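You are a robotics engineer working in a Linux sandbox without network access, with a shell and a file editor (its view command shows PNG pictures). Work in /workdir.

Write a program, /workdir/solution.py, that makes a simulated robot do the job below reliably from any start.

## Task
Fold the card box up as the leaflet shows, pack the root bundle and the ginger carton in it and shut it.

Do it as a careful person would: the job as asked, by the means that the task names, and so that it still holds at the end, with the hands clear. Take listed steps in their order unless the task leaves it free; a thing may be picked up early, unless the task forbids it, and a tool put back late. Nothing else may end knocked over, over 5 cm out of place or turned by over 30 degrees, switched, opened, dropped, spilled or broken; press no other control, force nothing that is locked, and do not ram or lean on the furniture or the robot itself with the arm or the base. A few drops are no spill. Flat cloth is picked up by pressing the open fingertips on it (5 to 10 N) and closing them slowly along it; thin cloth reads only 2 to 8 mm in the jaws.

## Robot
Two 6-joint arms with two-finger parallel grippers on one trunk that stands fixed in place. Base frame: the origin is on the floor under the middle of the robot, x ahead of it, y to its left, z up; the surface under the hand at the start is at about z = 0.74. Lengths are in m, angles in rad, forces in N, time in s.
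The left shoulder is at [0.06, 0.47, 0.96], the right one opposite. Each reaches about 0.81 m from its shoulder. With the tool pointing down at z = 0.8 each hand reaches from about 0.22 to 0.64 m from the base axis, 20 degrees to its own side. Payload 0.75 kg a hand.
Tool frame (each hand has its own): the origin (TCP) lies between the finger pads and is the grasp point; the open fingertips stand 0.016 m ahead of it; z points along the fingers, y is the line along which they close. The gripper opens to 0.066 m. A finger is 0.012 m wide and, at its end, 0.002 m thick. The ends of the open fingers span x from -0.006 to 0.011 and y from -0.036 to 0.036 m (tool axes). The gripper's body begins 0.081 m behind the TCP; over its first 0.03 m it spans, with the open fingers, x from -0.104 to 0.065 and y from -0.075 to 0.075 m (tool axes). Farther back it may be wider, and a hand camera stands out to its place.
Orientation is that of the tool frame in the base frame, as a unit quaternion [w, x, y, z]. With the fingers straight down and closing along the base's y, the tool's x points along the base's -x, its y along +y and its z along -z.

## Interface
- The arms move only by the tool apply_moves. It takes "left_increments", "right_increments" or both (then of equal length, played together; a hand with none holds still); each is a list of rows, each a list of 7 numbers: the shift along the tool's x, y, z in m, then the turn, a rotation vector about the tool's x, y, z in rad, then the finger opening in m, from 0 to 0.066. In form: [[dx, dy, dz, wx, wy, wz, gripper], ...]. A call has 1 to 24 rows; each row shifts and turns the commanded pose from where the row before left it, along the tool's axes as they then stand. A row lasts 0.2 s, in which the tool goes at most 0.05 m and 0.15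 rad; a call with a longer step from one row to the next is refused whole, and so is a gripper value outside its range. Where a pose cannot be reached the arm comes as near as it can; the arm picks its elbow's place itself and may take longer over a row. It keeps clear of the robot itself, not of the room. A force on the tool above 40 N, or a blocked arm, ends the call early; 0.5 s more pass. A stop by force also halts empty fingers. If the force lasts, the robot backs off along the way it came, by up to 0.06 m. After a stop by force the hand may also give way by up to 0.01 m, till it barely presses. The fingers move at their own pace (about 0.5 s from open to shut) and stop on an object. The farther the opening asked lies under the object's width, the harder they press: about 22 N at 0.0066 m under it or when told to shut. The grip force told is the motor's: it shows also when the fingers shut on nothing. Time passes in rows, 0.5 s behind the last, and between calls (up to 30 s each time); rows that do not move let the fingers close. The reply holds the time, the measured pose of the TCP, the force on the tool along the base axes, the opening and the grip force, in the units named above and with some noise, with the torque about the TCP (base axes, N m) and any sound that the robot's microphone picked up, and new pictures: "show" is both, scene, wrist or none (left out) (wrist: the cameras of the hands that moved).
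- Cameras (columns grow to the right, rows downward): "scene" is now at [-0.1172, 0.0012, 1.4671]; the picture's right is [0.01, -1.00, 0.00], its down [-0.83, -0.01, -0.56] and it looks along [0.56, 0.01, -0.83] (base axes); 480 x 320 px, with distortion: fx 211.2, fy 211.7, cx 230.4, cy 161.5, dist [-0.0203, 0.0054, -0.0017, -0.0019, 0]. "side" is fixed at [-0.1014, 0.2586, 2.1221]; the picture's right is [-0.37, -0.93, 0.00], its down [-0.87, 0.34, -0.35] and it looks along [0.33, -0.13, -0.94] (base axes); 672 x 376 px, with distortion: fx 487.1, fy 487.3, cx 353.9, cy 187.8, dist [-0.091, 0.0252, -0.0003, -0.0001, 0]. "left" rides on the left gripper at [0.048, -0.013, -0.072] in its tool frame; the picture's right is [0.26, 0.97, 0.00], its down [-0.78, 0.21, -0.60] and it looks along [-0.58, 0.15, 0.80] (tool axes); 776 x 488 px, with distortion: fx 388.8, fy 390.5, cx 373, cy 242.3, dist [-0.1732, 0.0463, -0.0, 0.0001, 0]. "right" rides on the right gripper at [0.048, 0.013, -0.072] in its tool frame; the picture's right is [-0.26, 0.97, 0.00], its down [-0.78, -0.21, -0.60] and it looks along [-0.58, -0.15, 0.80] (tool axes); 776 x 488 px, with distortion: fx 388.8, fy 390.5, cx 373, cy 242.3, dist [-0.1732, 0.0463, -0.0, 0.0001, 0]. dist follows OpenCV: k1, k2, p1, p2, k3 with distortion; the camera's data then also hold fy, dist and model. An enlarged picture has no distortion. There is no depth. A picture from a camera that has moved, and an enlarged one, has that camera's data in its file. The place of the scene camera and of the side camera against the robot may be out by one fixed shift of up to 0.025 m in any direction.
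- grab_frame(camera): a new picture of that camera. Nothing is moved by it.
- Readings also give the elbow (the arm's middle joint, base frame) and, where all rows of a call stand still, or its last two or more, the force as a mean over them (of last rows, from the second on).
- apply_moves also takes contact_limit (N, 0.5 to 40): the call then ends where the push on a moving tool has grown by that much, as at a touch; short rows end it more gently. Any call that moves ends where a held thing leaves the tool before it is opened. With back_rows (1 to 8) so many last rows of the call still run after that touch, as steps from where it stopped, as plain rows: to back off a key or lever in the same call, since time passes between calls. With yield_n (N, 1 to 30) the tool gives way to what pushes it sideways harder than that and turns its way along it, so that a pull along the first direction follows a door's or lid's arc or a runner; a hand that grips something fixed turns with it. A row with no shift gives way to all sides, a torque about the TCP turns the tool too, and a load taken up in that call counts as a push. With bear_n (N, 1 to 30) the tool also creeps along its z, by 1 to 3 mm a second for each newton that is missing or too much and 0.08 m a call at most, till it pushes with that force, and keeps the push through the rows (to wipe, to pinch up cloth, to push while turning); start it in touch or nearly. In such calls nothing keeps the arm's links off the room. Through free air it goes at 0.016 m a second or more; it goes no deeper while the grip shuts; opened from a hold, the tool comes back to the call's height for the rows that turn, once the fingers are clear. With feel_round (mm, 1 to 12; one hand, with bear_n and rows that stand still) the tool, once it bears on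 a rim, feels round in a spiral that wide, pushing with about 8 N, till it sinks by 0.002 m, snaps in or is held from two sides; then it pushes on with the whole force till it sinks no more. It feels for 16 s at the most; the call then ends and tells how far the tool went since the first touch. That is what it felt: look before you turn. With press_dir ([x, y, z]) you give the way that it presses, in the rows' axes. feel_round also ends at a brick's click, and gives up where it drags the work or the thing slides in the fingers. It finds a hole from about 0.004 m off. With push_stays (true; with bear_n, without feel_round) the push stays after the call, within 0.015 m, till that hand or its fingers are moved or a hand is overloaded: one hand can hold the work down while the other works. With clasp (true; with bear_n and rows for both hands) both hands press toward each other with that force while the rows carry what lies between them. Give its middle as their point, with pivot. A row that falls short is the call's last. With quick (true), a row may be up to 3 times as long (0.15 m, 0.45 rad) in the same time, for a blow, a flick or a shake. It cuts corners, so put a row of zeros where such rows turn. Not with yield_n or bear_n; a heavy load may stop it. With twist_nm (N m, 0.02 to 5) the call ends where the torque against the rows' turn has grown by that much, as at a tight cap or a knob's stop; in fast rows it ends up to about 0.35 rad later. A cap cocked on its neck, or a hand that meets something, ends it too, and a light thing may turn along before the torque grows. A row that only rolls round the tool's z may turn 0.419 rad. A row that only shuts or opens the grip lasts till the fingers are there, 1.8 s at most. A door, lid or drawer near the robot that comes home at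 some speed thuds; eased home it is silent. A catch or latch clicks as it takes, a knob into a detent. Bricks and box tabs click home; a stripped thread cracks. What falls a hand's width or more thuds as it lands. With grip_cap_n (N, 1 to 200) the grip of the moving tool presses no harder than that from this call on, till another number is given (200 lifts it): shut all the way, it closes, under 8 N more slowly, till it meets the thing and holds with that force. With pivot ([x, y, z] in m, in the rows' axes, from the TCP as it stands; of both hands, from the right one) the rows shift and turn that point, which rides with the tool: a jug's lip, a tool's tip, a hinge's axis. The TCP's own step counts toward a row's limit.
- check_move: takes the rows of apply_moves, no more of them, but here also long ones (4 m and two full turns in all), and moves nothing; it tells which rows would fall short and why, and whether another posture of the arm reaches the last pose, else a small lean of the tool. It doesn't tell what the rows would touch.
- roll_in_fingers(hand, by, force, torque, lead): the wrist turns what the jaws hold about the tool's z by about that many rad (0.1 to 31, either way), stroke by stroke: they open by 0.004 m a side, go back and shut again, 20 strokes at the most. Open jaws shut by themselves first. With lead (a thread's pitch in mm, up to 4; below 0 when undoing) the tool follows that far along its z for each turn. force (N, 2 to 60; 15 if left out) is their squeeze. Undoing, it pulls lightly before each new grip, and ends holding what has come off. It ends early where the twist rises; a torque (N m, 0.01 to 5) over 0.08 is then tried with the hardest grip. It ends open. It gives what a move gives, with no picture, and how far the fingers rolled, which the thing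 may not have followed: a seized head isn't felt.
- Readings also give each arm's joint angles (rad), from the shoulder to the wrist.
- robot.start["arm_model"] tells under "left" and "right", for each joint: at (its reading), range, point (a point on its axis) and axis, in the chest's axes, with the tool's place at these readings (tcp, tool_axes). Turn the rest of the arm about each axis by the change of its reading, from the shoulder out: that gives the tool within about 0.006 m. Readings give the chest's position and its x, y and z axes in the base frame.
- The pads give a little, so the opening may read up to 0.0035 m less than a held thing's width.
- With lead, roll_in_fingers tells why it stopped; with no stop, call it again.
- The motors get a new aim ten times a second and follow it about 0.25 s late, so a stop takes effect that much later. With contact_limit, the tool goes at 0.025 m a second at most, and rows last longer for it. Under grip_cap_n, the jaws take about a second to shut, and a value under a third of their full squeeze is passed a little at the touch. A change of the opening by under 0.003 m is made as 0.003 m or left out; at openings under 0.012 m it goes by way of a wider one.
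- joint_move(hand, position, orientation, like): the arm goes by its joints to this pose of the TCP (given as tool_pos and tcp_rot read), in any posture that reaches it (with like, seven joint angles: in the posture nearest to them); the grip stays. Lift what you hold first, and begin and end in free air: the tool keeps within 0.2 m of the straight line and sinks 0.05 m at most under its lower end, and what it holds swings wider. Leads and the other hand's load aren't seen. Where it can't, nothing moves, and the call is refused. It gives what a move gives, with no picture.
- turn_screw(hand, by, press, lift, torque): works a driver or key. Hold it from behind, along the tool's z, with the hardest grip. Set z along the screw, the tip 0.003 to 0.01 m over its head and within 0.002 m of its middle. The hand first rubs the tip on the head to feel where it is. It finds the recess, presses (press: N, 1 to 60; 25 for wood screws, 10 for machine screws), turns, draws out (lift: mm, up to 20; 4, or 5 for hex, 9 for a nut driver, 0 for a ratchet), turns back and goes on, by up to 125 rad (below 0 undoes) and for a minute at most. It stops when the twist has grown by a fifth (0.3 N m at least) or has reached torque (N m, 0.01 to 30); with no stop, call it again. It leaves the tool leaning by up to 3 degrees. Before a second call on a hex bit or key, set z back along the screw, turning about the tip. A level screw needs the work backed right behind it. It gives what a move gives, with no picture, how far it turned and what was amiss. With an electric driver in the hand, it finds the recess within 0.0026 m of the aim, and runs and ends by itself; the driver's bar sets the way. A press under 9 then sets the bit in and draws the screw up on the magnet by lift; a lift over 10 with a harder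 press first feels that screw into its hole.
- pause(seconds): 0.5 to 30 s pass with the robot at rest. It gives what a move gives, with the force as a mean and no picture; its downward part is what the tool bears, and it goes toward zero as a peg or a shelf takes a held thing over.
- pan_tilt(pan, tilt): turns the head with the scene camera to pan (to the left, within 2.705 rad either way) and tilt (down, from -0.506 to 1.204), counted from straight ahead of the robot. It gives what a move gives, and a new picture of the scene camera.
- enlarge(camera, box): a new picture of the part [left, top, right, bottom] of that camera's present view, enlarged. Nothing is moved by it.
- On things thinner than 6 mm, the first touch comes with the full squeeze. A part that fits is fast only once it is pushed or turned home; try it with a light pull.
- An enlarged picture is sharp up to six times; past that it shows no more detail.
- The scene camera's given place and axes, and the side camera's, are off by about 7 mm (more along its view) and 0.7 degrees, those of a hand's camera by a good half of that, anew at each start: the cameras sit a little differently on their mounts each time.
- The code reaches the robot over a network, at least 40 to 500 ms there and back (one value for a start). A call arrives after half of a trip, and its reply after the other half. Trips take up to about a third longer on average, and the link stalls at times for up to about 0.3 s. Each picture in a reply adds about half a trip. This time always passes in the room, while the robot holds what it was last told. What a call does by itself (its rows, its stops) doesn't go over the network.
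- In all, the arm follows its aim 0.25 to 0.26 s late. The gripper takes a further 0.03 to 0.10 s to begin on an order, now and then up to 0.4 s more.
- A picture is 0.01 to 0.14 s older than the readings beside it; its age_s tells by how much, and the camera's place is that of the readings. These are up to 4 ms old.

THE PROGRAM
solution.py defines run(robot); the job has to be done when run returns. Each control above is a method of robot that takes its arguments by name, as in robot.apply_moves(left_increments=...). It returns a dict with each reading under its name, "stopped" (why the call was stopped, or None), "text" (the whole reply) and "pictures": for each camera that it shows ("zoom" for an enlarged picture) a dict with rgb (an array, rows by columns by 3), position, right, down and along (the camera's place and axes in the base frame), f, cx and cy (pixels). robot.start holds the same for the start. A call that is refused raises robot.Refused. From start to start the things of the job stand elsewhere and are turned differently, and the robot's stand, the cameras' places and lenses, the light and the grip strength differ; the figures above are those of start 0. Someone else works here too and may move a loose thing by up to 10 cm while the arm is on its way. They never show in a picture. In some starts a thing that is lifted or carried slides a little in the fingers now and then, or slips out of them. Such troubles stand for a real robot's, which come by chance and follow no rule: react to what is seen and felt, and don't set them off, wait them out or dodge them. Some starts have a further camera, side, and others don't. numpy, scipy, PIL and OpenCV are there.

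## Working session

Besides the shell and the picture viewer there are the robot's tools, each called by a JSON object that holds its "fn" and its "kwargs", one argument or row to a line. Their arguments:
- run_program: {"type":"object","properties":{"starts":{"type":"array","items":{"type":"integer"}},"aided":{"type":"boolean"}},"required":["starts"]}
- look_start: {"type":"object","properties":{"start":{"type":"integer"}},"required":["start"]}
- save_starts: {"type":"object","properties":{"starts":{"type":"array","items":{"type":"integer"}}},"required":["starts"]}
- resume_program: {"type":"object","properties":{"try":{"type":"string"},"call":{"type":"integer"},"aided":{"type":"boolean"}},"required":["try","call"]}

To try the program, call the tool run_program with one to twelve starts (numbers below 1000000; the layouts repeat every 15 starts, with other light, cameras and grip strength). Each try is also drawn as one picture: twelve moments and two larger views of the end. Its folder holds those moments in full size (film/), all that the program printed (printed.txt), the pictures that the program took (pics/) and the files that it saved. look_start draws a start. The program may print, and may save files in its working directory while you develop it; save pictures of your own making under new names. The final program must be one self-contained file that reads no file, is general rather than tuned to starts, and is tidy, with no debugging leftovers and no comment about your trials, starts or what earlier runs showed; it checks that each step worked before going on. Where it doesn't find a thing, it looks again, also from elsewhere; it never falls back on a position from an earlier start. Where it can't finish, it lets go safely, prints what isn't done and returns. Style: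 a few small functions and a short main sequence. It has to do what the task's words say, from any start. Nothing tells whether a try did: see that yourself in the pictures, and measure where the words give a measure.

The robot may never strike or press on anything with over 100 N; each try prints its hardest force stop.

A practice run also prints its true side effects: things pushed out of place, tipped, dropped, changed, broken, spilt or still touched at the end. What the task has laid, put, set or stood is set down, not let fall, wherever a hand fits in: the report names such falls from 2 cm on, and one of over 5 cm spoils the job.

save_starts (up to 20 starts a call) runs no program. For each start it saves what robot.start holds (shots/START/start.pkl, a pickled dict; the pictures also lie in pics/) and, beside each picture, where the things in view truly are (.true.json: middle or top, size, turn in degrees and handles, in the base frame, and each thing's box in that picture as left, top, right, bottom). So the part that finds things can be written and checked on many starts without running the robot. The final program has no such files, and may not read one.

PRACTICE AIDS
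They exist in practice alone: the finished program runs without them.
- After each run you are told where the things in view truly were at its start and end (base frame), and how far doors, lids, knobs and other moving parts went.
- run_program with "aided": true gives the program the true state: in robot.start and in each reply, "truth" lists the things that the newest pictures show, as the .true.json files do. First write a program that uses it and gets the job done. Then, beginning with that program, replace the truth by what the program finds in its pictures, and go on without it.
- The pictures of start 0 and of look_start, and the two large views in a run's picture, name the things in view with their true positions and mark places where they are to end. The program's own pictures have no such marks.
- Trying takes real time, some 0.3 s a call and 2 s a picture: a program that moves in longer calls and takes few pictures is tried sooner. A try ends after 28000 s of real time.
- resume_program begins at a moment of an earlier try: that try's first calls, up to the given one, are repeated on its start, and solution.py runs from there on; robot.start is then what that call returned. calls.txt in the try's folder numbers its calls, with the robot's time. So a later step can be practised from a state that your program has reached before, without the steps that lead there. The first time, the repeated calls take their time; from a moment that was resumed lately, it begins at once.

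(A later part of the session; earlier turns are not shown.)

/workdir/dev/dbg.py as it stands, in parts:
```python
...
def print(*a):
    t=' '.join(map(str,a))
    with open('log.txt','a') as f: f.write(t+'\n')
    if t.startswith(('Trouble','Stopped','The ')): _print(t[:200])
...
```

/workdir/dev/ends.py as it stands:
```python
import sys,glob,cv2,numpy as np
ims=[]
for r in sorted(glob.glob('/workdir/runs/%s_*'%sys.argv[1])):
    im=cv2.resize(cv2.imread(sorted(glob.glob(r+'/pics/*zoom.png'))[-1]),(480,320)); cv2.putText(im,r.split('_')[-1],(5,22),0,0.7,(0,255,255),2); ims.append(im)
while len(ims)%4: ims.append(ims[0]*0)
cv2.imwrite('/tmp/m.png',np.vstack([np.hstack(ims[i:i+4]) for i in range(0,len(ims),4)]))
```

{"fn": "run_program", "kwargs": {
  "starts": [152,153,154,155,156,157,158,159,160,161,162,163],
  "aided": false
}}

```text
start 152: the program ran to its end; ended at 1093 s after 473 calls; force stops 0; side effects: none; picture: runs/064_start152/film.png
truly, at the start (base frame, m): card box middle [0.499, 0.013, 0.741], turned 9.0 degrees; root bundle middle [0.47, 0.422, 0.751], turned -89.0 degrees; card box inside top [0.499, 0.015, 0.743], turned 9.0 degrees; ginger carton middle [0.331, -0.305, 0.75], turned 144.0 degrees; card box left front ear middle [0.416, -0.104, 0.741], turned to -0.0 degrees (shut 90.0, open 0.0); card box left side middle [0.4, -0.003, 0.741], turned to -0.0 degrees (shut 90.0, open 0.0); card box left lid wing middle [0.377, 0.195, 0.741], turned to 0.0 degrees (shut 90.0, open 0.0); card box front wall middle [0.515, -0.086, 0.741], turned to -0.0 degrees (shut 90.0, open 0.0); card box wall top middle [0.52, -0.113, 0.741], turned to -0.0 degrees (shut 90.0, open 0.0); card box lid middle [0.467, 0.207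, 0.741], turned to 0.0 degrees (shut 90.0, open 0.0); card box inner wall middle [0.524, -0.14, 0.741], turned to 0.0 degrees (shut 90.0, open 0.0); card box left back ear middle [0.383, 0.096, 0.741], turned to 0.0 degrees (shut 90.0, open 0.0); card box lid flap middle [0.452, 0.296, 0.741], turned to 0.0 degrees (shut 90.0, open 0.0); card box back wall middle [0.482, 0.112, 0.741], turned to -0.0 degrees (shut 90.0, open 0.0); card box right lid wing middle [0.556, 0.224, 0.741], turned to 0.0 degrees (shut 90.0, open 0.0); card box right back ear middle [0.582, 0.128, 0.741], turned to 0.0 degrees (shut 90.0, open 0.0)
truly, at the end (base frame, m): card box middle [0.443, 0.0, 0.741], turned 91.0 degrees; root bundle middle [0.438, 0.027, 0.754], turned -2.0 degrees; card box inside top [0.441, 0.0, 0.743], turned 91.0 degrees; ginger carton middle [0.434, -0.037, 0.753], turned -179.0 degrees
truly, parts that move: card box left front ear turns from 90 (shut) to 0 (open) degrees: -0 at the start, -14.6 to 149.8 on the way, 89.6 at the end; card box left side turns from 90 (shut) to 0 (open) degrees: -0 at the start, -0 to 141.6 on the way, 89.4 at the end; card box left lid wing turns from 90 (shut) to 0 (open) degrees: 0 at the start, -0.1 to 105.6 on the way, 87.8 at the end; card box front wall turns from 90 (shut) to 0 (open) degrees: -0 at the start, -1.9 to 90.7 on the way, 89.5 at the end; card box wall top turns from 90 (shut) to 0 (open) degrees: -0 at the start, -0.7 to 98.6 on the way, 82 at the end; card box lid turns from 90 (shut) to 0 (open) degrees: 0 at the start, -0.7 to 92.4 on the way, 92.4 at the end; card box inner wall turns from 90 (shut) to 0 (open) degrees: 0 at the start, -0.4 to 99.4 on the way, 97 at the end; card box left back ear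 turns from 90 (shut) to 0 (open) degrees: 0 at the start, -14.6 to 147.8 on the way, 89.9 at the end
The box is folded, packed and shut.

start 153: the program ran to its end; ended at 1107 s after 478 calls; force stops 0; side effects: none; picture: runs/064_start153/film.png
truly, at the start (base frame, m): card box middle [0.312, -0.006, 0.741], turned -72.0 degrees; root bundle middle [0.394, 0.244, 0.751], turned -130.0 degrees; card box inside top [0.313, -0.005, 0.743], turned -72.0 degrees; ginger carton middle [0.518, -0.225, 0.75], turned 176.0 degrees; card box left back ear middle [0.376, 0.121, 0.741], turned to 0.0 degrees (shut 90.0, open 0.0); card box left side middle [0.281, 0.09, 0.741], turned to -0.0 degrees (shut 90.0, open 0.0); card box back wall middle [0.407, 0.025, 0.741], turned to -0.0 degrees (shut 90.0, open 0.0); card box left lid wing middle [0.474, 0.141, 0.741], turned to 0.0 degrees (shut 90.0, open 0.0); card box left front ear middle [0.183, 0.059, 0.741], turned to -0.0 degrees (shut 90.0, open 0.0); card box lid middle [0.498, 0.054, 0.741], turned to 0.0 degrees (shut 90.0, open 0.0); card box front wall middle [0.216, -0.036, 0.741], turned to -0.0 degrees (shut 90.0, open 0.0); card box wall top middle [0.19, -0.045, 0.741], turned to -0.0 degrees (shut 90.0, open 0.0); card box right back ear middle [0.438, -0.071, 0.741], turned to 0.0 degrees (shut 90.0, open 0.0); card box right side middle [0.342, -0.101, 0.741], turned to -0.0 degrees (shut 90.0, open 0.0); card box inner wall middle [0.164, -0.053, 0.741], turned to 0.0 degrees (shut 90.0, open 0.0); card box lid flap middle [0.585, 0.082, 0.741], turned to 0.0 degrees (shut 90.0, open 0.0)
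truly, at the end (base frame, m): card box middle [0.439, 0.0, 0.741], turned 90.0 degrees; root bundle middle [0.434, 0.027, 0.754], turned 179.0 degrees; card box inside top [0.437, 0.0, 0.743], turned 90.0 degrees; ginger carton middle [0.429, -0.036, 0.753], turned 179.0 degrees; box leaflet middle [0.654, 0.437, 0.873], turned -86.0 degrees
truly, parts that move: card box left back ear turns from 90 (shut) to 0 (open) degrees: 0 at the start, -11.2 to 152.2 on the way, 89.9 at the end; card box left side turns from 90 (shut) to 0 (open) degrees: -0 at the start, -0 to 139.9 on the way, 89.5 at the end; card box back wall turns from 90 (shut) to 0 (open) degrees: -0 at the start, -1.9 to 90.5 on the way, 90.4 at the end; card box left lid wing turns from 90 (shut) to 0 (open) degrees: 0 at the start, 0 to 100.9 on the way, 87.8 at the end; card box left front ear turns from 90 (shut) to 0 (open) degrees: -0 at the start, -11.2 to 151.5 on the way, 89.6 at the end; card box lid turns from 90 (shut) to 0 (open) degrees: 0 at the start, -0.9 to 92.8 on the way, 92.8 at the end; card box front wall turns from 90 (shut) to 0 (open) degrees: -0 at the start, -0 to 91 on the way, 89.5 at the end; card box wall top turns from 90 (shut) to 0 (open) degrees: -0 at the start, -0 to 98.4 on the way, 80.4 at the end
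The side- stands at only 7 degrees.
The box is folded, packed and shut.

start 154: the program ran to its end; ended at 1250 s after 501 calls; force stops 0; side effects: none; picture: runs/064_start154/film.png
truly, at the start (base frame, m): card box middle [0.39, -0.046, 0.741], turned 149.0 degrees; root bundle middle [0.448, 0.329, 0.751], turned -25.0 degrees; card box inside top [0.39, -0.047, 0.743], turned 149.0 degrees; ginger carton middle [0.389, -0.373, 0.75], turned 39.0 degrees; card box left lid wing middle [0.364, -0.263, 0.741], turned to 0.0 degrees (shut 90.0, open 0.0); card box lid middle [0.289, -0.214, 0.741], turned to 0.0 degrees (shut 90.0, open 0.0); card box left back ear middle [0.424, -0.184, 0.741], turned to 0.0 degrees (shut 90.0, open 0.0); card box back wall middle [0.338, -0.132, 0.741], turned to -0.0 degrees (shut 90.0, open 0.0); card box right front ear middle [0.358, 0.094, 0.741], turned to -0.0 degrees (shut 90.0, open 0.0); card box lid flap middle [0.242, -0.291, 0.741], turned to 0.0 degrees (shut 90.0, open 0.0); card box right lid wing middle [0.21, -0.17, 0.741], turned to 0.0 degrees (shut 90.0, open 0.0); card box left side middle [0.477, -0.098, 0.741], turned to -0.0 degrees (shut 90.0, open 0.0); card box right back ear middle [0.253, -0.08, 0.741], turned to 0.0 degrees (shut 90.0, open 0.0); card box right side middle [0.304, 0.006, 0.741], turned to -0.0 degrees (shut 90.0, open 0.0); card box wall top middle [0.457, 0.064, 0.741], turned to -0.0 degrees (shut 90.0, open 0.0); card box front wall middle [0.443, 0.04, 0.741], turned to -0.0 degrees (shut 90.0, open 0.0)
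truly, at the end (base frame, m): card box middle [0.442, -0.009, 0.741], turned 89.0 degrees; root bundle middle [0.439, 0.017, 0.754], turned -3.0 degrees; card box inside top [0.44, -0.009, 0.743], turned 89.0 degrees; ginger carton middle [0.433, -0.045, 0.753], turned 3.0 degrees
truly, parts that move: card box left lid wing turns from 90 (shut) to 0 (open) degrees: 0 at the start, 0 to 98.5 on the way, 87.8 at the end; card box lid turns from 90 (shut) to 0 (open) degrees: 0 at the start, -1.4 to 92.7 on the way, 92.7 at the end; card box left back ear turns from 90 (shut) to 0 (open) degrees: 0 at the start, -14.8 to 149.4 on the way, 90 at the end; card box back wall turns from 90 (shut) to 0 (open) degrees: -0 at the start, -2.6 to 90.5 on the way, 90.5 at the end; card box right front ear turns from 90 (shut) to 0 (open) degrees: -0 at the start, -29.3 to 150.2 on the way, 89.6 at the end; card box lid flap turns from 90 (shut) to 0 (open) degrees: 0 at the start, 0 to 172 on the way, 103.3 at the end; card box right lid wing turns from 90 (shut) to 0 (open) degrees: 0 at the start, -0.1 to 105.6 on the way, 87.8 at the end; card box left side turns from 90 (shut) to 0 (open) degrees: -0 at the start, -0 to 141.7 on the way, 89.5 at the end
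The box is folded, packed and shut.

start 155: the program ran to its end; ended at 1090 s after 456 calls; force stops 0; side effects: none; picture: runs/064_start155/film.png
truly, at the start (base frame, m): card box middle [0.347, 0.075, 0.741], turned -6.0 degrees; root bundle middle [0.423, 0.53, 0.751], turned -148.0 degrees; card box inside top [0.347, 0.077, 0.743], turned -6.0 degrees; ginger carton middle [0.361, -0.216, 0.75], turned -127.0 degrees; card box lid middle [0.367, 0.27, 0.741], turned to 0.0 degrees (shut 90.0, open 0.0); card box lid flap middle [0.376, 0.361, 0.741], turned to 0.0 degrees (shut 90.0, open 0.0); card box right lid wing middle [0.457, 0.264, 0.741], turned to 0.0 degrees (shut 90.0, open 0.0); card box left lid wing middle [0.277, 0.282, 0.741], turned to 0.0 degrees (shut 90.0, open 0.0); card box back wall middle [0.357, 0.175, 0.741], turned to -0.0 degrees (shut 90.0, open 0.0); card box right back ear middle [0.457, 0.165, 0.741], turned to 0.0 degrees (shut 90.0, open 0.0); card box left back ear middle [0.257, 0.185, 0.741], turned to 0.0 degrees (shut 90.0, open 0.0); card box front wall middle [0.337, -0.025, 0.741], turned to -0.0 degrees (shut 90.0, open 0.0); card box left front ear middle [0.237, -0.017, 0.741], turned to -0.0 degrees (shut 90.0, open 0.0); card box wall top middle [0.335, -0.053, 0.741], turned to -0.0 degrees (shut 90.0, open 0.0); card box inner wall middle [0.332, -0.08, 0.741], turned to 0.0 degrees (shut 90.0, open 0.0); card box left side middle [0.247, 0.085, 0.741], turned to -0.0 degrees (shut 90.0, open 0.0)
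truly, at the end (base frame, m): card box middle [0.444, 0.003, 0.741], turned 91.0 degrees; root bundle middle [0.442, 0.036, 0.754], turned -1.0 degrees; card box inside top [0.442, 0.003, 0.743], turned 91.0 degrees; ginger carton middle [0.434, -0.026, 0.753], turned -179.0 degrees
truly, parts that move: card box lid turns from 90 (shut) to 0 (open) degrees: 0 at the start, -0.9 to 92.7 on the way, 92.7 at the end; card box lid flap turns from 90 (shut) to 0 (open) degrees: 0 at the start, 0 to 172 on the way, 103.4 at the end; card box right lid wing turns from 90 (shut) to 0 (open) degrees: 0 at the start, 0 to 101.9 on the way, 87.8 at the end; card box left lid wing turns from 90 (shut) to 0 (open) degrees: 0 at the start, 0 to 99.8 on the way, 87.8 at the end; card box back wall turns from 90 (shut) to 0 (open) degrees: -0 at the start, -2 to 90.5 on the way, 90.5 at the end; card box right back ear turns from 90 (shut) to 0 (open) degrees: 0 at the start, -21.4 to 148.4 on the way, 90 at the end; card box left back ear turns from 90 (shut) to 0 (open) degrees: 0 at the start, -10.3 to 151.5 on the way, 90 at the end; card box front wall turns from 90 (shut) to 0 (open) degrees: -0 at the start, -0 to 90.9 on the way, 89.5 at the end
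The box is folded, packed and shut.

start 156: the program ran to its end; ended at 1125 s after 452 calls; force stops 0; side effects: none; picture: runs/064_start156/film.png
truly, at the start (base frame, m): card box middle [0.327, 0.07, 0.741], turned -150.0 degrees; root bundle middle [0.342, 0.496, 0.751], turned -3.0 degrees; card box inside top [0.328, 0.068, 0.743], turned -150.0 degrees; ginger carton middle [0.462, -0.283, 0.75], turned 165.0 degrees; card box back wall middle [0.378, -0.018, 0.741], turned to -0.0 degrees (shut 90.0, open 0.0); card box right back ear middle [0.291, -0.068, 0.741], turned to 0.0 degrees (shut 90.0, open 0.0); card box right lid wing middle [0.349, -0.148, 0.741], turned to 0.0 degrees (shut 90.0, open 0.0); card box lid middle [0.426, -0.1, 0.741], turned to 0.0 degrees (shut 90.0, open 0.0); card box right side middle [0.24, 0.019, 0.741], turned to -0.0 degrees (shut 90.0, open 0.0); card box left front ear middle [0.363, 0.209, 0.741], turned to -0.0 degrees (shut 90.0, open 0.0); card box left back ear middle [0.464, 0.033, 0.741], turned to 0.0 degrees (shut 90.0, open 0.0); card box left lid wing middle [0.505, -0.057, 0.741], turned to 0.0 degrees (shut 90.0, open 0.0); card box inner wall middle [0.249, 0.204, 0.741], turned to 0.0 degrees (shut 90.0, open 0.0); card box lid flap middle [0.471, -0.179, 0.741], turned to 0.0 degrees (shut 90.0, open 0.0); card box wall top middle [0.263, 0.18, 0.741], turned to -0.0 degrees (shut 90.0, open 0.0); card box front wall middle [0.277, 0.157, 0.741], turned to -0.0 degrees (shut 90.0, open 0.0)
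truly, at the end (base frame, m): card box middle [0.443, -0.004, 0.741], turned 89.0 degrees; root bundle middle [0.438, 0.026, 0.754], turned -3.0 degrees; card box inside top [0.441, -0.004, 0.743], turned 89.0 degrees; ginger carton middle [0.436, -0.038, 0.753], turned 180.0 degrees; box leaflet middle [0.643, 0.408, 0.873], turned -93.0 degrees
truly, parts that move: card box back wall turns from 90 (shut) to 0 (open) degrees: -0 at the start, -2.3 to 90.5 on the way, 90.4 at the end; card box right back ear turns from 90 (shut) to 0 (open) degrees: 0 at the start, -20.9 to 148.9 on the way, 89.9 at the end; card box right lid wing turns from 90 (shut) to 0 (open) degrees: 0 at the start, 0 to 109.2 on the way, 87.8 at the end; card box lid turns from 90 (shut) to 0 (open) degrees: 0 at the start, -1.1 to 92.4 on the way, 92.4 at the end; card box right side turns from 90 (shut) to 0 (open) degrees: -0 at the start, -0 to 143.6 on the way, 89.6 at the end; card box left front ear turns from 90 (shut) to 0 (open) degrees: -0 at the start, -19.8 to 150.3 on the way, 89.6 at the end; card box left back ear turns from 90 (shut) to 0 (open) degrees: 0 at the start, -19.8 to 149.7 on the way, 89.9 at the end; card box left lid wing turns from 90 (shut) to 0 (open) degrees: 0 at the start, 0 to 100.9 on the way, 87.8 at the end
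The side- stands at only 37 degrees.
The box is folded, packed and shut.

start 157: the program ran to its end; ended at 1256 s after 456 calls; force stops 0; side effects: none; picture: runs/064_start157/film.png
truly, at the start (base frame, m): card box middle [0.378, 0.09, 0.741], turned -145.0 degrees; root bundle middle [0.434, 0.338, 0.751], turned 115.0 degrees; card box inside top [0.379, 0.088, 0.743], turned -145.0 degrees; ginger carton middle [0.38, -0.385, 0.75], turned 174.0 degrees; card box left front ear middle [0.401, 0.231, 0.741], turned to -0.0 degrees (shut 90.0, open 0.0); card box front wall middle [0.32, 0.172, 0.741], turned to -0.0 degrees (shut 90.0, open 0.0); card box wall top middle [0.304, 0.194, 0.741], turned to -0.0 degrees (shut 90.0, open 0.0); card box left side middle [0.461, 0.148, 0.741], turned to -0.0 degrees (shut 90.0, open 0.0); card box inner wall middle [0.289, 0.216, 0.741], turned to 0.0 degrees (shut 90.0, open 0.0); card box right front ear middle [0.237, 0.115, 0.741], turned to -0.0 degrees (shut 90.0, open 0.0); card box right side middle [0.296, 0.031, 0.741], turned to -0.0 degrees (shut 90.0, open 0.0); card box left back ear middle [0.518, 0.066, 0.741], turned to 0.0 degrees (shut 90.0, open 0.0); card box back wall middle [0.437, 0.007, 0.741], turned to -0.0 degrees (shut 90.0, open 0.0); card box right back ear middle [0.354, -0.05, 0.741], turned to 0.0 degrees (shut 90.0, open 0.0); card box right lid wing middle [0.42, -0.125, 0.741], turned to 0.0 degrees (shut 90.0, open 0.0); card box lid middle [0.492, -0.071, 0.741], turned to 0.0 degrees (shut 90.0, open 0.0)
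truly, at the end (base frame, m): card box middle [0.44, 0.001, 0.741], turned 92.0 degrees; root bundle middle [0.435, 0.029, 0.754], turned -179.0 degrees; card box inside top [0.438, 0.0, 0.743], turned 92.0 degrees; ginger carton middle [0.434, -0.036, 0.753], turned -178.0 degrees
truly, parts that move: card box left front ear turns from 90 (shut) to 0 (open) degrees: -0 at the start, -5.9 to 152.1 on the way, 89.6 at the end; card box front wall turns from 90 (shut) to 0 (open) degrees: -0 at the start, -0.1 to 90.9 on the way, 89.5 at the end; card box wall top turns from 90 (shut) to 0 (open) degrees: -0 at the start, -0 to 98.9 on the way, 81.3 at the end; card box left side turns from 90 (shut) to 0 (open) degrees: -0 at the start, -0 to 137.4 on the way, 89.3 at the end; card box inner wall turns from 90 (shut) to 0 (open) degrees: 0 at the start, 0 to 107 on the way, 97.7 at the end; card box right front ear turns from 90 (shut) to 0 (open) degrees: -0 at the start, -20.2 to 148.9 on the way, 89.6 at the end; card box right side turns from 90 (shut) to 0 (open) degrees: -0 at the start, -0 to 143.3 on the way, 89.8 at the end; card box left back ear turns from 90 (shut) to 0 (open) degrees: 0 at the start, -5.9 to 149 on the way, 89.9 at the end
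Trouble: the item is no longer under the fingers
The box is folded, packed and shut.

start 158: the program ran to its end; ended at 1015 s after 450 calls; force stops 0; side effects: none; picture: runs/064_start158/film.png
truly, at the start (base frame, m): card box middle [0.403, 0.006, 0.741], turned -164.0 degrees; root bundle middle [0.356, 0.323, 0.751], turned -51.0 degrees; card box inside top [0.403, 0.004, 0.743], turned -164.0 degrees; ginger carton middle [0.388, -0.432, 0.75], turned 76.0 degrees; card box lid middle [0.457, -0.183, 0.741], turned to 0.0 degrees (shut 90.0, open 0.0); card box right lid wing middle [0.371, -0.211, 0.741], turned to 0.0 degrees (shut 90.0, open 0.0); card box lid flap middle [0.482, -0.27, 0.741], turned to 0.0 degrees (shut 90.0, open 0.0); card box back wall middle [0.431, -0.091, 0.741], turned to -0.0 degrees (shut 90.0, open 0.0); card box left lid wing middle [0.545, -0.161, 0.741], turned to 0.0 degrees (shut 90.0, open 0.0); card box right back ear middle [0.334, -0.118, 0.741], turned to 0.0 degrees (shut 90.0, open 0.0); card box wall top middle [0.367, 0.129, 0.741], turned to -0.0 degrees (shut 90.0, open 0.0); card box front wall middle [0.375, 0.103, 0.741], turned to -0.0 degrees (shut 90.0, open 0.0); card box inner wall middle [0.36, 0.155, 0.741], turned to 0.0 degrees (shut 90.0, open 0.0); card box left back ear middle [0.527, -0.063, 0.741], turned to 0.0 degrees (shut 90.0, open 0.0); card box right front ear middle [0.278, 0.076, 0.741], turned to -0.0 degrees (shut 90.0, open 0.0); card box left front ear middle [0.471, 0.132, 0.741], turned to -0.0 degrees (shut 90.0, open 0.0)
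truly, at the end (base frame, m): card box middle [0.443, 0.001, 0.741], turned 91.0 degrees; root bundle middle [0.438, 0.029, 0.754], turned -2.0 degrees; card box inside top [0.442, 0.001, 0.743], turned 91.0 degrees; ginger carton middle [0.437, -0.034, 0.753], turned 1.0 degrees
truly, parts that move: card box lid turns from 90 (shut) to 0 (open) degrees: 0 at the start, -0.6 to 92.6 on the way, 92.6 at the end; card box right lid wing turns from 90 (shut) to 0 (open) degrees: 0 at the start, -0.1 to 104.9 on the way, 87.8 at the end; card box lid flap turns from 90 (shut) to 0 (open) degrees: 0 at the start, 0 to 172 on the way, 103.3 at the end; card box back wall turns from 90 (shut) to 0 (open) degrees: -0 at the start, -1.2 to 90.5 on the way, 90.5 at the end; card box left lid wing turns from 90 (shut) to 0 (open) degrees: 0 at the start, 0 to 105.1 on the way, 87.8 at the end; card box right back ear turns from 90 (shut) to 0 (open) degrees: 0 at the start, -24.3 to 147.9 on the way, 90 at the end; card box wall top turns from 90 (shut) to 0 (open) degrees: -0 at the start, -0.1 to 98.6 on the way, 81.4 at the end; card box front wall turns from 90 (shut) to 0 (open) degrees: -0 at the start, -0.2 to 90.7 on the way, 89.5 at the end
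The box is folded, packed and shut.

start 159: the program ran to its end; ended at 1001 s after 446 calls; force stops 0; side effects: none; picture: runs/064_start159/film.png
truly, at the start (base frame, m): card box middle [0.373, -0.105, 0.741], turned -125.0 degrees; root bundle middle [0.403, 0.124, 0.751], turned 165.0 degrees; card box inside top [0.375, -0.106, 0.743], turned -125.0 degrees; ginger carton middle [0.374, -0.375, 0.75], turned -88.0 degrees; card box left front ear middle [0.348, 0.036, 0.741], turned to -0.0 degrees (shut 90.0, open 0.0); card box left side middle [0.432, -0.023, 0.741], turned to -0.0 degrees (shut 90.0, open 0.0); card box front wall middle [0.291, -0.047, 0.741], turned to -0.0 degrees (shut 90.0, open 0.0); card box wall top middle [0.269, -0.031, 0.741], turned to -0.0 degrees (shut 90.0, open 0.0); card box inner wall middle [0.247, -0.015, 0.741], turned to 0.0 degrees (shut 90.0, open 0.0); card box right back ear middle [0.397, -0.245, 0.741], turned to 0.0 degrees (shut 90.0, open 0.0); card box right lid wing middle [0.483, -0.295, 0.741], turned to 0.0 degrees (shut 90.0, open 0.0); card box right side middle [0.315, -0.188, 0.741], turned to -0.0 degrees (shut 90.0, open 0.0); card box back wall middle [0.456, -0.164, 0.741], turned to -0.0 degrees (shut 90.0, open 0.0); card box left back ear middle [0.513, -0.082, 0.741], turned to 0.0 degrees (shut 90.0, open 0.0); card box right front ear middle [0.232, -0.128, 0.741], turned to -0.0 degrees (shut 90.0, open 0.0); card box lid middle [0.533, -0.219, 0.741], turned to 0.0 degrees (shut 90.0, open 0.0)
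truly, at the end (base frame, m): card box middle [0.44, -0.003, 0.741], turned 90.0 degrees; root bundle middle [0.437, 0.029, 0.754], turned 179.0 degrees; card box inside top [0.439, -0.003, 0.743], turned 90.0 degrees; ginger carton middle [0.436, -0.031, 0.753], turned -180.0 degrees
truly, parts that move: card box left front ear turns from 90 (shut) to 0 (open) degrees: -0 at the start, -9.6 to 151.3 on the way, 89.6 at the end; card box left side turns from 90 (shut) to 0 (open) degrees: -0 at the start, -0 to 139.1 on the way, 89.5 at the end; card box front wall turns from 90 (shut) to 0 (open) degrees: -0 at the start, -0 to 91.3 on the way, 89.5 at the end; card box wall top turns from 90 (shut) to 0 (open) degrees: -0 at the start, -0 to 98.5 on the way, 80 at the end; card box inner wall turns from 90 (shut) to 0 (open) degrees: 0 at the start, 0 to 109.8 on the way, 99.1 at the end; card box right back ear turns from 90 (shut) to 0 (open) degrees: 0 at the start, -13.9 to 151.5 on the way, 90 at the end; card box right lid wing turns from 90 (shut) to 0 (open) degrees: 0 at the start, 0 to 107.1 on the way, 87.8 at the end; card box right side turns from 90 (shut) to 0 (open) degrees: -0 at the start, -0 to 141.2 on the way, 89.9 at the end
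The box is folded, packed and shut.

start 160: the program ran to its end; ended at 1132 s after 466 calls; force stops 0; side effects: none; picture: runs/064_start160/film.png
truly, at the start (base frame, m): card box middle [0.457, -0.029, 0.741], turned -163.0 degrees; root bundle middle [0.342, 0.324, 0.751], turned 21.0 degrees; card box inside top [0.457, -0.031, 0.743], turned -163.0 degrees; ginger carton middle [0.592, -0.373, 0.75], turned 58.0 degrees; card box right front ear middle [0.33, 0.038, 0.741], turned to -0.0 degrees (shut 90.0, open 0.0); card box inner wall middle [0.411, 0.119, 0.741], turned to 0.0 degrees (shut 90.0, open 0.0); card box wall top middle [0.419, 0.093, 0.741], turned to -0.0 degrees (shut 90.0, open 0.0); card box front wall middle [0.427, 0.067, 0.741], turned to -0.0 degrees (shut 90.0, open 0.0); card box right side middle [0.361, -0.059, 0.741], turned to -0.0 degrees (shut 90.0, open 0.0); card box left front ear middle [0.522, 0.099, 0.741], turned to -0.0 degrees (shut 90.0, open 0.0); card box left side middle [0.553, 0.001, 0.741], turned to -0.0 degrees (shut 90.0, open 0.0); card box right back ear middle [0.391, -0.155, 0.741], turned to 0.0 degrees (shut 90.0, open 0.0); card box back wall middle [0.487, -0.125, 0.741], turned to -0.0 degrees (shut 90.0, open 0.0); card box left back ear middle [0.583, -0.095, 0.741], turned to 0.0 degrees (shut 90.0, open 0.0)
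truly, at the end (base frame, m): card box middle [0.442, -0.001, 0.741], turned 90.0 degrees; root bundle middle [0.435, 0.026, 0.754], turned -2.0 degrees; card box inside top [0.44, -0.001, 0.743], turned 90.0 degrees; ginger carton middle [0.433, -0.035, 0.753], turned 1.0 degrees
truly, parts that move: card box right front ear turns from 90 (shut) to 0 (open) degrees: -0 at the start, -17.7 to 151.7 on the way, 89.6 at the end; card box inner wall turns from 90 (shut) to 0 (open) degrees: 0 at the start, 0 to 101.4 on the way, 98.2 at the end; card box wall top turns from 90 (shut) to 0 (open) degrees: -0 at the start, -0 to 98.5 on the way, 80.8 at the end; card box front wall turns from 90 (shut) to 0 (open) degrees: -0 at the start, -0 to 90.9 on the way, 89.5 at the end; card box right side turns from 90 (shut) to 0 (open) degrees: -0 at the start, -0 to 142.4 on the way, 89.8 at the end; card box left front ear turns from 90 (shut) to 0 (open) degrees: -0 at the start, -14.3 to 151.3 on the way, 89.6 at the end; card box left side turns from 90 (shut) to 0 (open) degrees: -0 at the start, -0 to 141.4 on the way, 89.3 at the end; card box right back ear turns from 90 (shut) to 0 (open) degrees: 0 at the start, -17.7 to 150.1 on the way, 89.9 at the end
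The box is folded, packed and shut.

start 161: the program ran to its end; ended at 1117 s after 469 calls; force stops 0; side effects: none; picture: runs/064_start161/film.png
truly, at the start (base frame, m): card box middle [0.377, 0.065, 0.741], turned 26.0 degrees; root bundle middle [0.38, 0.434, 0.751], turned -105.0 degrees; card box inside top [0.376, 0.066, 0.743], turned 26.0 degrees; ginger carton middle [0.513, -0.335, 0.75], turned -148.0 degrees; card box left front ear middle [0.331, -0.071, 0.741], turned to -0.0 degrees (shut 90.0, open 0.0); card box lid middle [0.292, 0.241, 0.741], turned to 0.0 degrees (shut 90.0, open 0.0); card box right lid wing middle [0.372, 0.283, 0.741], turned to 0.0 degrees (shut 90.0, open 0.0); card box back wall middle [0.333, 0.155, 0.741], turned to -0.0 degrees (shut 90.0, open 0.0); card box left side middle [0.286, 0.021, 0.741], turned to -0.0 degrees (shut 90.0, open 0.0); card box right back ear middle [0.424, 0.198, 0.741], turned to 0.0 degrees (shut 90.0, open 0.0); card box lid flap middle [0.252, 0.323, 0.741], turned to 0.0 degrees (shut 90.0, open 0.0); card box left lid wing middle [0.209, 0.205, 0.741], turned to 0.0 degrees (shut 90.0, open 0.0); card box front wall middle [0.421, -0.026, 0.741], turned to -0.0 degrees (shut 90.0, open 0.0); card box wall top middle [0.433, -0.051, 0.741], turned to -0.0 degrees (shut 90.0, open 0.0); card box left back ear middle [0.243, 0.111, 0.741], turned to 0.0 degrees (shut 90.0, open 0.0); card box inner wall middle [0.445, -0.075, 0.741], turned to 0.0 degrees (shut 90.0, open 0.0)
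truly, at the end (base frame, m): card box middle [0.441, -0.003, 0.741], turned 90.0 degrees; root bundle middle [0.438, 0.025, 0.754], turned 178.0 degrees; card box inside top [0.44, -0.003, 0.743], turned 90.0 degrees; ginger carton middle [0.433, -0.039, 0.753], turned -179.0 degrees; box leaflet middle [0.606, 0.383, 0.873], turned -89.0 degrees
truly, parts that move: card box left front ear turns from 90 (shut) to 0 (open) degrees: -0 at the start, -19.4 to 149.9 on the way, 89.6 at the end; card box lid turns from 90 (shut) to 0 (open) degrees: 0 at the start, -1.2 to 92.7 on the way, 92.7 at the end; card box right lid wing turns from 90 (shut) to 0 (open) degrees: 0 at the start, 0 to 105.8 on the way, 87.8 at the end; card box back wall turns from 90 (shut) to 0 (open) degrees: -0 at the start, -2.3 to 90.5 on the way, 90.5 at the end; card box left side turns from 90 (shut) to 0 (open) degrees: -0 at the start, -0 to 143 on the way, 89.5 at the end; card box right back ear turns from 90 (shut) to 0 (open) degrees: 0 at the start, -21.8 to 149.2 on the way, 90 at the end; card box lid flap turns from 90 (shut) to 0 (open) degrees: 0 at the start, 0 to 172 on the way, 103.4 at the end; card box left lid wing turns from 90 (shut) to 0 (open) degrees: 0 at the start, -0.1 to 103.9 on the way, 87.8 at the end
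The box is folded, packed and shut.

start 162: the program ran to its end; ended at 1031 s after 455 calls; force stops 0; side effects: none; picture: runs/064_start162/film.png
truly, at the start (base frame, m): card box middle [0.343, -0.003, 0.741], turned -110.0 degrees; root bundle middle [0.362, 0.239, 0.751], turned -68.0 degrees; card box inside top [0.344, -0.004, 0.743], turned -110.0 degrees; ginger carton middle [0.372, -0.256, 0.75], turned -83.0 degrees; card box left front ear middle [0.282, 0.127, 0.741], turned to -0.0 degrees (shut 90.0, open 0.0); card box left side middle [0.378, 0.091, 0.741], turned to -0.0 degrees (shut 90.0, open 0.0); card box front wall middle [0.248, 0.032, 0.741], turned to -0.0 degrees (shut 90.0, open 0.0); card box right side middle [0.308, -0.097, 0.741], turned to -0.0 degrees (shut 90.0, open 0.0); card box wall top middle [0.223, 0.042, 0.741], turned to -0.0 degrees (shut 90.0, open 0.0); card box right back ear middle [0.402, -0.132, 0.741], turned to 0.0 degrees (shut 90.0, open 0.0); card box inner wall middle [0.197, 0.051, 0.741], turned to 0.0 degrees (shut 90.0, open 0.0); card box left back ear middle [0.472, 0.056, 0.741], turned to 0.0 degrees (shut 90.0, open 0.0); card box right front ear middle [0.212, -0.061, 0.741], turned to -0.0 degrees (shut 90.0, open 0.0); card box back wall middle [0.437, -0.038, 0.741], turned to -0.0 degrees (shut 90.0, open 0.0); card box right lid wing middle [0.498, -0.157, 0.741], turned to 0.0 degrees (shut 90.0, open 0.0); card box lid middle [0.527, -0.072, 0.741], turned to 0.0 degrees (shut 90.0, open 0.0)
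truly, at the end (base frame, m): card box middle [0.44, 0.006, 0.741], turned 91.0 degrees; root bundle middle [0.436, 0.033, 0.754], turned -2.0 degrees; card box inside top [0.439, 0.006, 0.743], turned 91.0 degrees; ginger carton middle [0.436, -0.03, 0.753], turned -179.0 degrees
truly, parts that move: card box left front ear turns from 90 (shut) to 0 (open) degrees: -0 at the start, -14.1 to 150.9 on the way, 89.6 at the end; card box left side turns from 90 (shut) to 0 (open) degrees: -0 at the start, -0 to 141.3 on the way, 89.5 at the end; card box front wall turns from 90 (shut) to 0 (open) degrees: -0 at the start, -1 to 91.1 on the way, 89.5 at the end; card box right side turns from 90 (shut) to 0 (open) degrees: -0 at the start, -0 to 140.8 on the way, 89.9 at the end; card box wall top turns from 90 (shut) to 0 (open) degrees: -0 at the start, -0 to 98.5 on the way, 81.8 at the end; card box right back ear turns from 90 (shut) to 0 (open) degrees: 0 at the start, -13.1 to 147.9 on the way, 90 at the end; card box inner wall turns from 90 (shut) to 0 (open) degrees: 0 at the start, 0 to 109.2 on the way, 97.3 at the end; card box left back ear turns from 90 (shut) to 0 (open) degrees: 0 at the start, -14.1 to 149.7 on the way, 90 at the end
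Trouble: the item is no longer under the fingers
The box is folded, packed and shut.

start 163: the program ran to its end; ended at 1100 s after 461 calls; force stops 1, the hardest at 44 N; side effects: none; picture: runs/064_start163/film.png
truly, at the start (base frame, m): card box middle [0.285, 0.094, 0.741], turned -97.0 degrees; root bundle middle [0.488, 0.332, 0.751], turned 52.0 degrees; card box inside top [0.287, 0.094, 0.743], turned -97.0 degrees; ginger carton middle [0.369, -0.082, 0.75], turned -7.0 degrees; card box right back ear middle [0.373, -0.018, 0.741], turned to 0.0 degrees (shut 90.0, open 0.0); card box right side middle [0.273, -0.006, 0.741], turned to -0.0 degrees (shut 90.0, open 0.0); card box right lid wing middle [0.472, -0.02, 0.741], turned to 0.0 degrees (shut 90.0, open 0.0); card box left back ear middle [0.397, 0.182, 0.741], turned to 0.0 degrees (shut 90.0, open 0.0); card box back wall middle [0.385, 0.082, 0.741], turned to -0.0 degrees (shut 90.0, open 0.0); card box left lid wing middle [0.494, 0.16, 0.741], turned to 0.0 degrees (shut 90.0, open 0.0); card box right front ear middle [0.172, 0.006, 0.741], turned to -0.0 degrees (shut 90.0, open 0.0); card box lid middle [0.48, 0.07, 0.741], turned to 0.0 degrees (shut 90.0, open 0.0); card box left side middle [0.297, 0.194, 0.741], turned to -0.0 degrees (shut 90.0, open 0.0); box leaflet middle [0.706, 0.438, 0.873], turned -90.0 degrees; card box front wall middle [0.185, 0.106, 0.741], turned to -0.0 degrees (shut 90.0, open 0.0); card box lid flap middle [0.57, 0.06, 0.741], turned to 0.0 degrees (shut 90.0, open 0.0)
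truly, at the end (base frame, m): card box middle [0.432, -0.005, 0.741], turned 90.0 degrees; root bundle middle [0.426, 0.023, 0.754], turned 0.0 degrees; card box inside top [0.431, -0.005, 0.743], turned 90.0 degrees; ginger carton middle [0.422, -0.04, 0.753], turned 0.0 degrees
truly, parts that move: card box right back ear turns from 90 (shut) to 0 (open) degrees: 0 at the start, -18.3 to 147 on the way, 90 at the end; card box right side turns from 90 (shut) to 0 (open) degrees: -0 at the start, -0.1 to 142.6 on the way, 89.3 at the end; card box right lid wing turns from 90 (shut) to 0 (open) degrees: 0 at the start, 0 to 108 on the way, 87.7 at the end; card box left back ear turns from 90 (shut) to 0 (open) degrees: 0 at the start, -14 to 151.6 on the way, 90 at the end; card box back wall turns from 90 (shut) to 0 (open) degrees: -0 at the start, -2.4 to 90.5 on the way, 90.5 at the end; card box left lid wing turns from 90 (shut) to 0 (open) degrees: 0 at the start, 0 to 97.4 on the way, 87.6 at the end; card box right front ear turns from 90 (shut) to 0 (open) degrees: -0 at the start, -18.3 to 150.7 on the way, 89.6 at the end; card box lid turns from 90 (shut) to 0 (open) degrees: 0 at the start, -1.3 to 89.7 on the way, 89.7 at the end
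Trouble: stopped in row 3 (left hand): the force on the tool passed its limit at 44 N (the readings are from after the stop); the commanded pose is now the measured one
The box is folded, packed and shut.
```

```bash
cd /workdir; python3 dev/ends.py 064; python3 - <<'E'
import difflib
def load(p):
    t0=0;o=[]
    for l in open(p):
        a=l.split(); t=float(a[1]); o.append((int(a[0]),a[3],round(t-t0,1),t)); t0=t
    return o
ref=load('/workdir/runs/063_start150/calls.txt')
for n in ('063_start148','064_start163'):
    a=load('/workdir/runs/%s/calls.txt'%n)
    print(n)
    sm=difflib.SequenceMatcher(None,[x[1] for x in ref],[x[1] for x in a],autojunk=False)
    for tag,i1,i2,j1,j2 in sm.get_opcodes():
        if tag!='equal' and j1>100: print(' ',tag,[(x[0],x[1][:5],x[2]) for x in ref[i1:i2]][:8],'->',[(x[0],x[1][:5],x[2]) for x in a[j1:j2]][:8])
E
```

```text
063_start148
  delete [(247, 'apply', 2.5)] -> []
064_start163
  insert [] -> [(266, 'joint', 1.8), (267, 'enlar', 0.2), (268, 'apply', 6.7), (269, 'enlar', 0.2), (270, 'apply', 1.7), (271, 'apply', 1.4), (272, 'pause', 1.7)]
  delete [(279, 'apply', 1.9), (280, 'apply', 1.8), (281, 'joint', 1.8)] -> []
```

View /tmp/m.png

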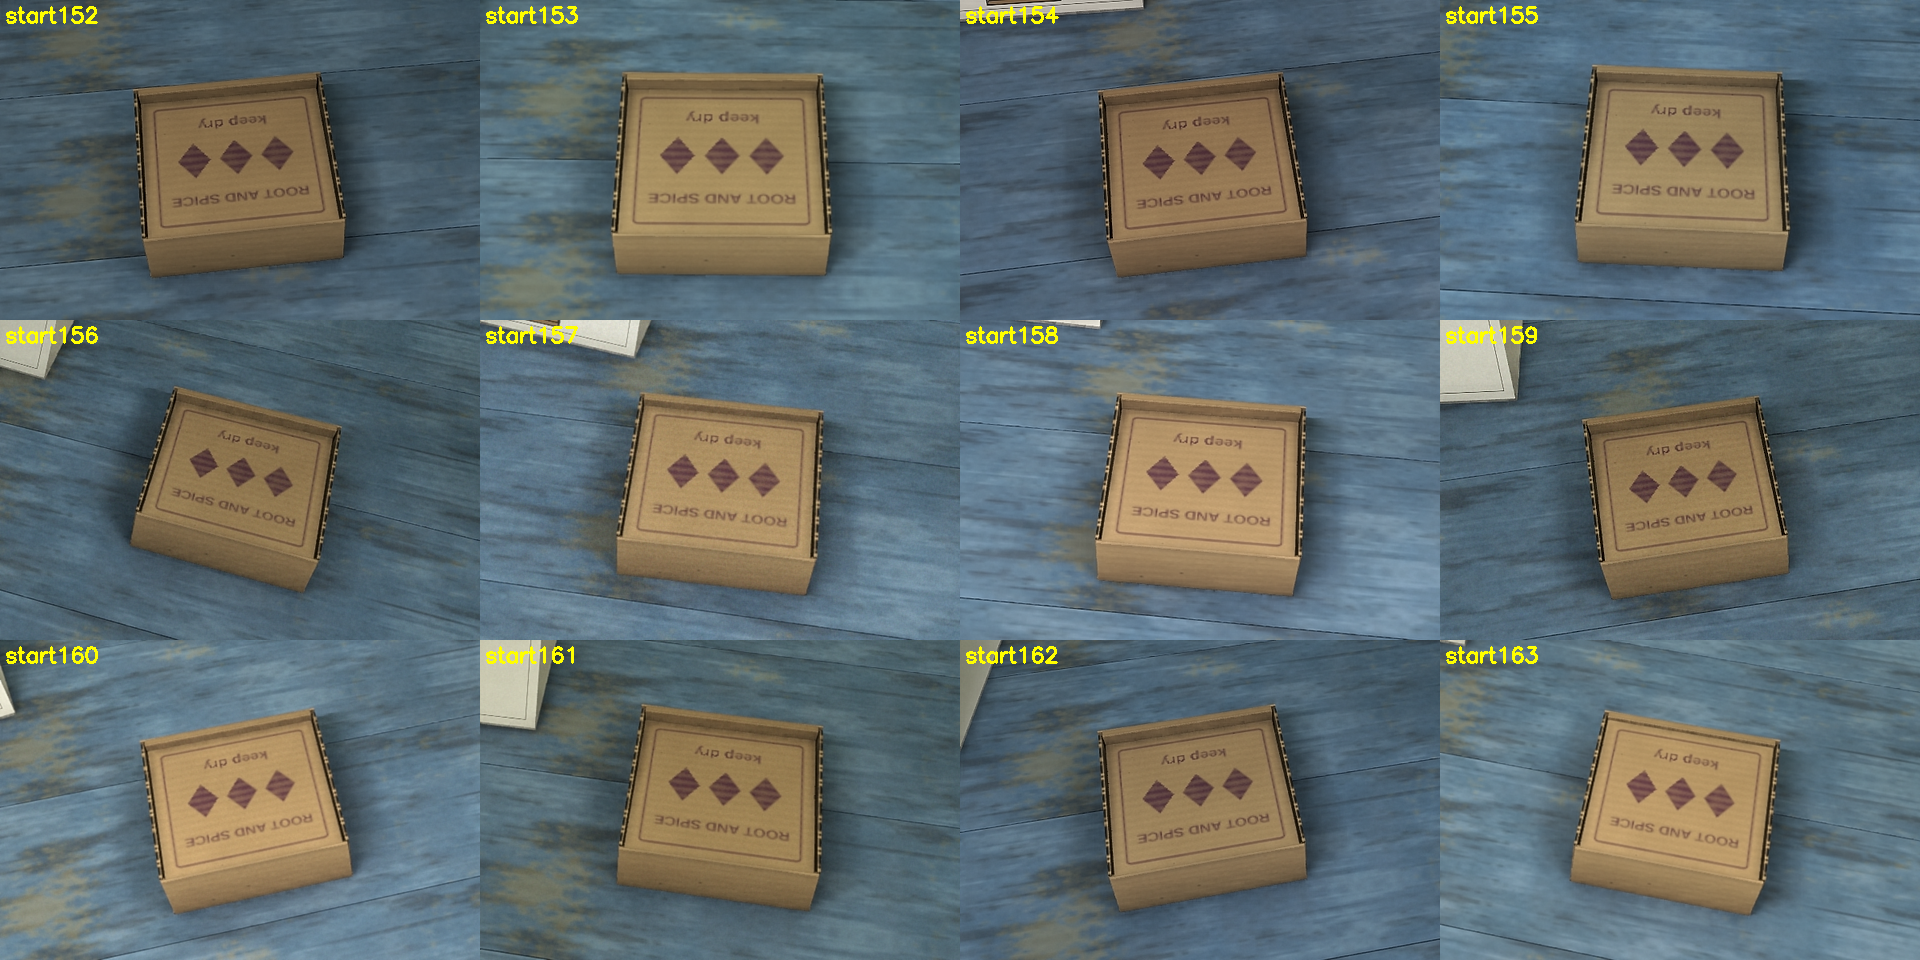

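```bash
cd /workdir; sed -n 1,60p dev/dry.py | cut -c1-200; python3 - <<'E'
import json,glob,numpy as np
P=json.load(open('/workdir/dev/poses.json'))
print(type(P)); 
for k in (P if isinstance(P,dict) else range(len(P))): print(k,np.round(P[k],3))
E
ls shots | head -5; ls shots/2000 shots/2000/pics
```

```text
# offline dry run: python3 dry.py eN  -> reach / clearance report
import sys,glob,pickle
for f in sorted(glob.glob('/workdir/dev/[a-h]_*.py'))+['/workdir/dev/dbg.py']: exec(compile(open(f).read(),f,'exec'))
from scipy.spatial import cKDTree
print=_print
def boxpts(x,y,d,st=6):
    g=np.stack(np.meshgrid(*[np.linspace(a,b,int((b-a)/st)+2) for a,b in (x,y,d)],indexing='ij'),-1)
    m=np.zeros(g.shape[:3],bool); m[[0,-1]]=m[:,[0,-1]]=m[:,:,[0,-1]]=True
    return g[m]
PARTS=dict(rail=boxpts((-22,22),(-75,75),(88,120)),cam=boxpts((30,72),(-34,34),(82,127)),brk=boxpts((-112,-25),(-30,30),(108,160)),body=boxpts((-30,30),(-35,35),(97,230)))
def cloud(h,q,e,w):
    p,R=true_tcp(h,q,e); tip=p+R[:,2]*TIP; out={}
    for s in (1,-1):
        out['f%+d'%s]=np.array([(x,s*y,d) for d in np.arange(0,89,4) for y in np.linspace(w*500+d*.14,w*500+2+d*.424,4) for x in np.linspace(-1,1,5)*min(6+d*.344,30)])
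    out.update(PARTS); out={k:(v*[1,1,-1]/1000)@R.T+tip for k,v in out.items()}
    el,wr=chain(h,q+e[:6])[:2]; a=unit(wr-el); u=unit(np.cross(a,UP)); v=np.cross(a,u)
    out['fore']=np.array([el+(wr-el)*t+0.035*(np.cos(k)*u+np.sin(k)*v) for t in np.linspace(0,1.05,20) for k in np.arange(0,6.28,.5)])
    return out
def panelpts(n):
    P=np.float32(PANELS[n][3]); lo,hi=P.min(0),P.max(0)
    return np.array([(x,y,0) for x in np.linspace(lo[0],hi[0],int((hi[0]-lo[0])/3)+2) for y in np.linspace(lo[1],hi[1],int((hi[1]-lo[1])/3)+2) if cv2.pointPolygonTest(P,(x,y),True)>-0.1])/1000
PP={n:panelpts(n) for n in PANELS}
DRY=dict(box=None,tag='',verbose=True)
def clearance(rig):
    C={h:cloud(h,rig[h].q,rig[h].errors,rig[h].width) for h in HANDS}; r={}
    A=[(k,v) for k,v in C['right'].items()]; lab=np.concatenate([[k]*len(v) for k,v in A]); T=cKDTree(np.vstack([v for k,v in A]))
    for k,v in C['left'].items():
        d,i=T.query(v,distance_upper_bound=0.04); j=d.argmin()
        if d[j]<0.02: r['L%s-R%s'%(k,lab[i[j]])]=d[j]
    b=DRY['box']; BP={}
    if b is not None:
        for n in PANELS:
            R,p=b.frame(n); v=PP[n]@R.T+p
            if v[:,2].max()>TABLE+0.008: BP[n]=cKDTree(v)
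    for h in HANDS:
        for k,v in C[h].items():
            if k[0]!='f' or k=='fore':
                if v[:,2].min()-TABLE<0.012: r[h[0]+k+'-table']=v[:,2].min()-TABLE
            d=np.maximum(v[:,0]-0.176,v[:,2]-0.833).min()
            if d<0.015: r[h[0]+k+'-slab']=d
            d=np.maximum(0.52-v[:,0],np.maximum(0.16-v[:,1],v[:,2]-1.01)).min()
            if d<0.01: r[h[0]+k+'-leaf']=d
            for n,T in BP.items():
                d=T.query(v,distance_upper_bound=0.02)[0].min()-0.0015
                if d<(0.002 if k[:2] in('f+','f-') else 0.008) and not (n in DRY.get('skip',()) and k[:2] in('f+','f-')): r[h[0]+k+'-'+n]=d
        q=rig[h].q; m=np.minimum(q-JOINT_RANGE[:,0],JOINT_RANGE[:,1]-q)
        if m.min()<0.12: r[h[0]+'q%d'%(m.argmin()+1)]=m.min()/10
        sp=np.linalg.norm(chain(h,q)[1]-shoulder(h))
        if sp>0.585: r[h[0]+'span']=0.6039-sp
        if abs(q[4])<0.25: r[h[0]+'q5sing']=abs(q[4])/10
    return r
def report(kind,rs):
    m={}
    for r in rs:
        for k,v in r.items(): m[k]=min(m.get(k,1),v)
    if m and DRY['verbose']: print('   %s %s:'%(kind,'<'.join(sys._getframe(i).f_code.co_name for i in (2,3,4))),' '.join('%s=%.0f'%(k,v*1000) for k,v in m.items()))
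def _jump(self,hand,tip,R,near=None):
    arm=self[hand]; q=arm.joints(np.array(tip),R,near)
    if q is None: raise Failed('jump %s %s'%(hand,tip))
    q0=arm.q.copy(); rs=[]
<class 'list'>
0 [ 0.341 -0.045 -0.597]
1 [ 0.344 -0.172 -0.317]
2 [0.499 0.013 0.164]
3 [ 0.312 -0.005 -1.259]
4 [ 0.391 -0.046  2.596]
5 [ 0.347  0.075 -0.099]
6 [ 0.327  0.07  -2.615]
7 [ 0.378  0.09  -2.525]
8 [ 0.403  0.006 -2.861]
9 [ 0.373 -0.105 -2.19 ]
10 [ 0.457 -0.029 -2.839]
11 [0.377 0.064 0.449]
12 [ 0.343 -0.003 -1.928]
13 [ 0.285  0.094 -1.691]
14 [0.401 0.038 0.142]
0
1
10
1015
1016
shots/2000:
pics
start.pkl

shots/2000/pics:
000_left.json
000_left.png
000_left.true.json
000_right.json
000_right.png
000_right.true.json
000_scene.json
000_scene.png
000_scene.true.json
000_side.json
000_side.png
000_side.true.json
```

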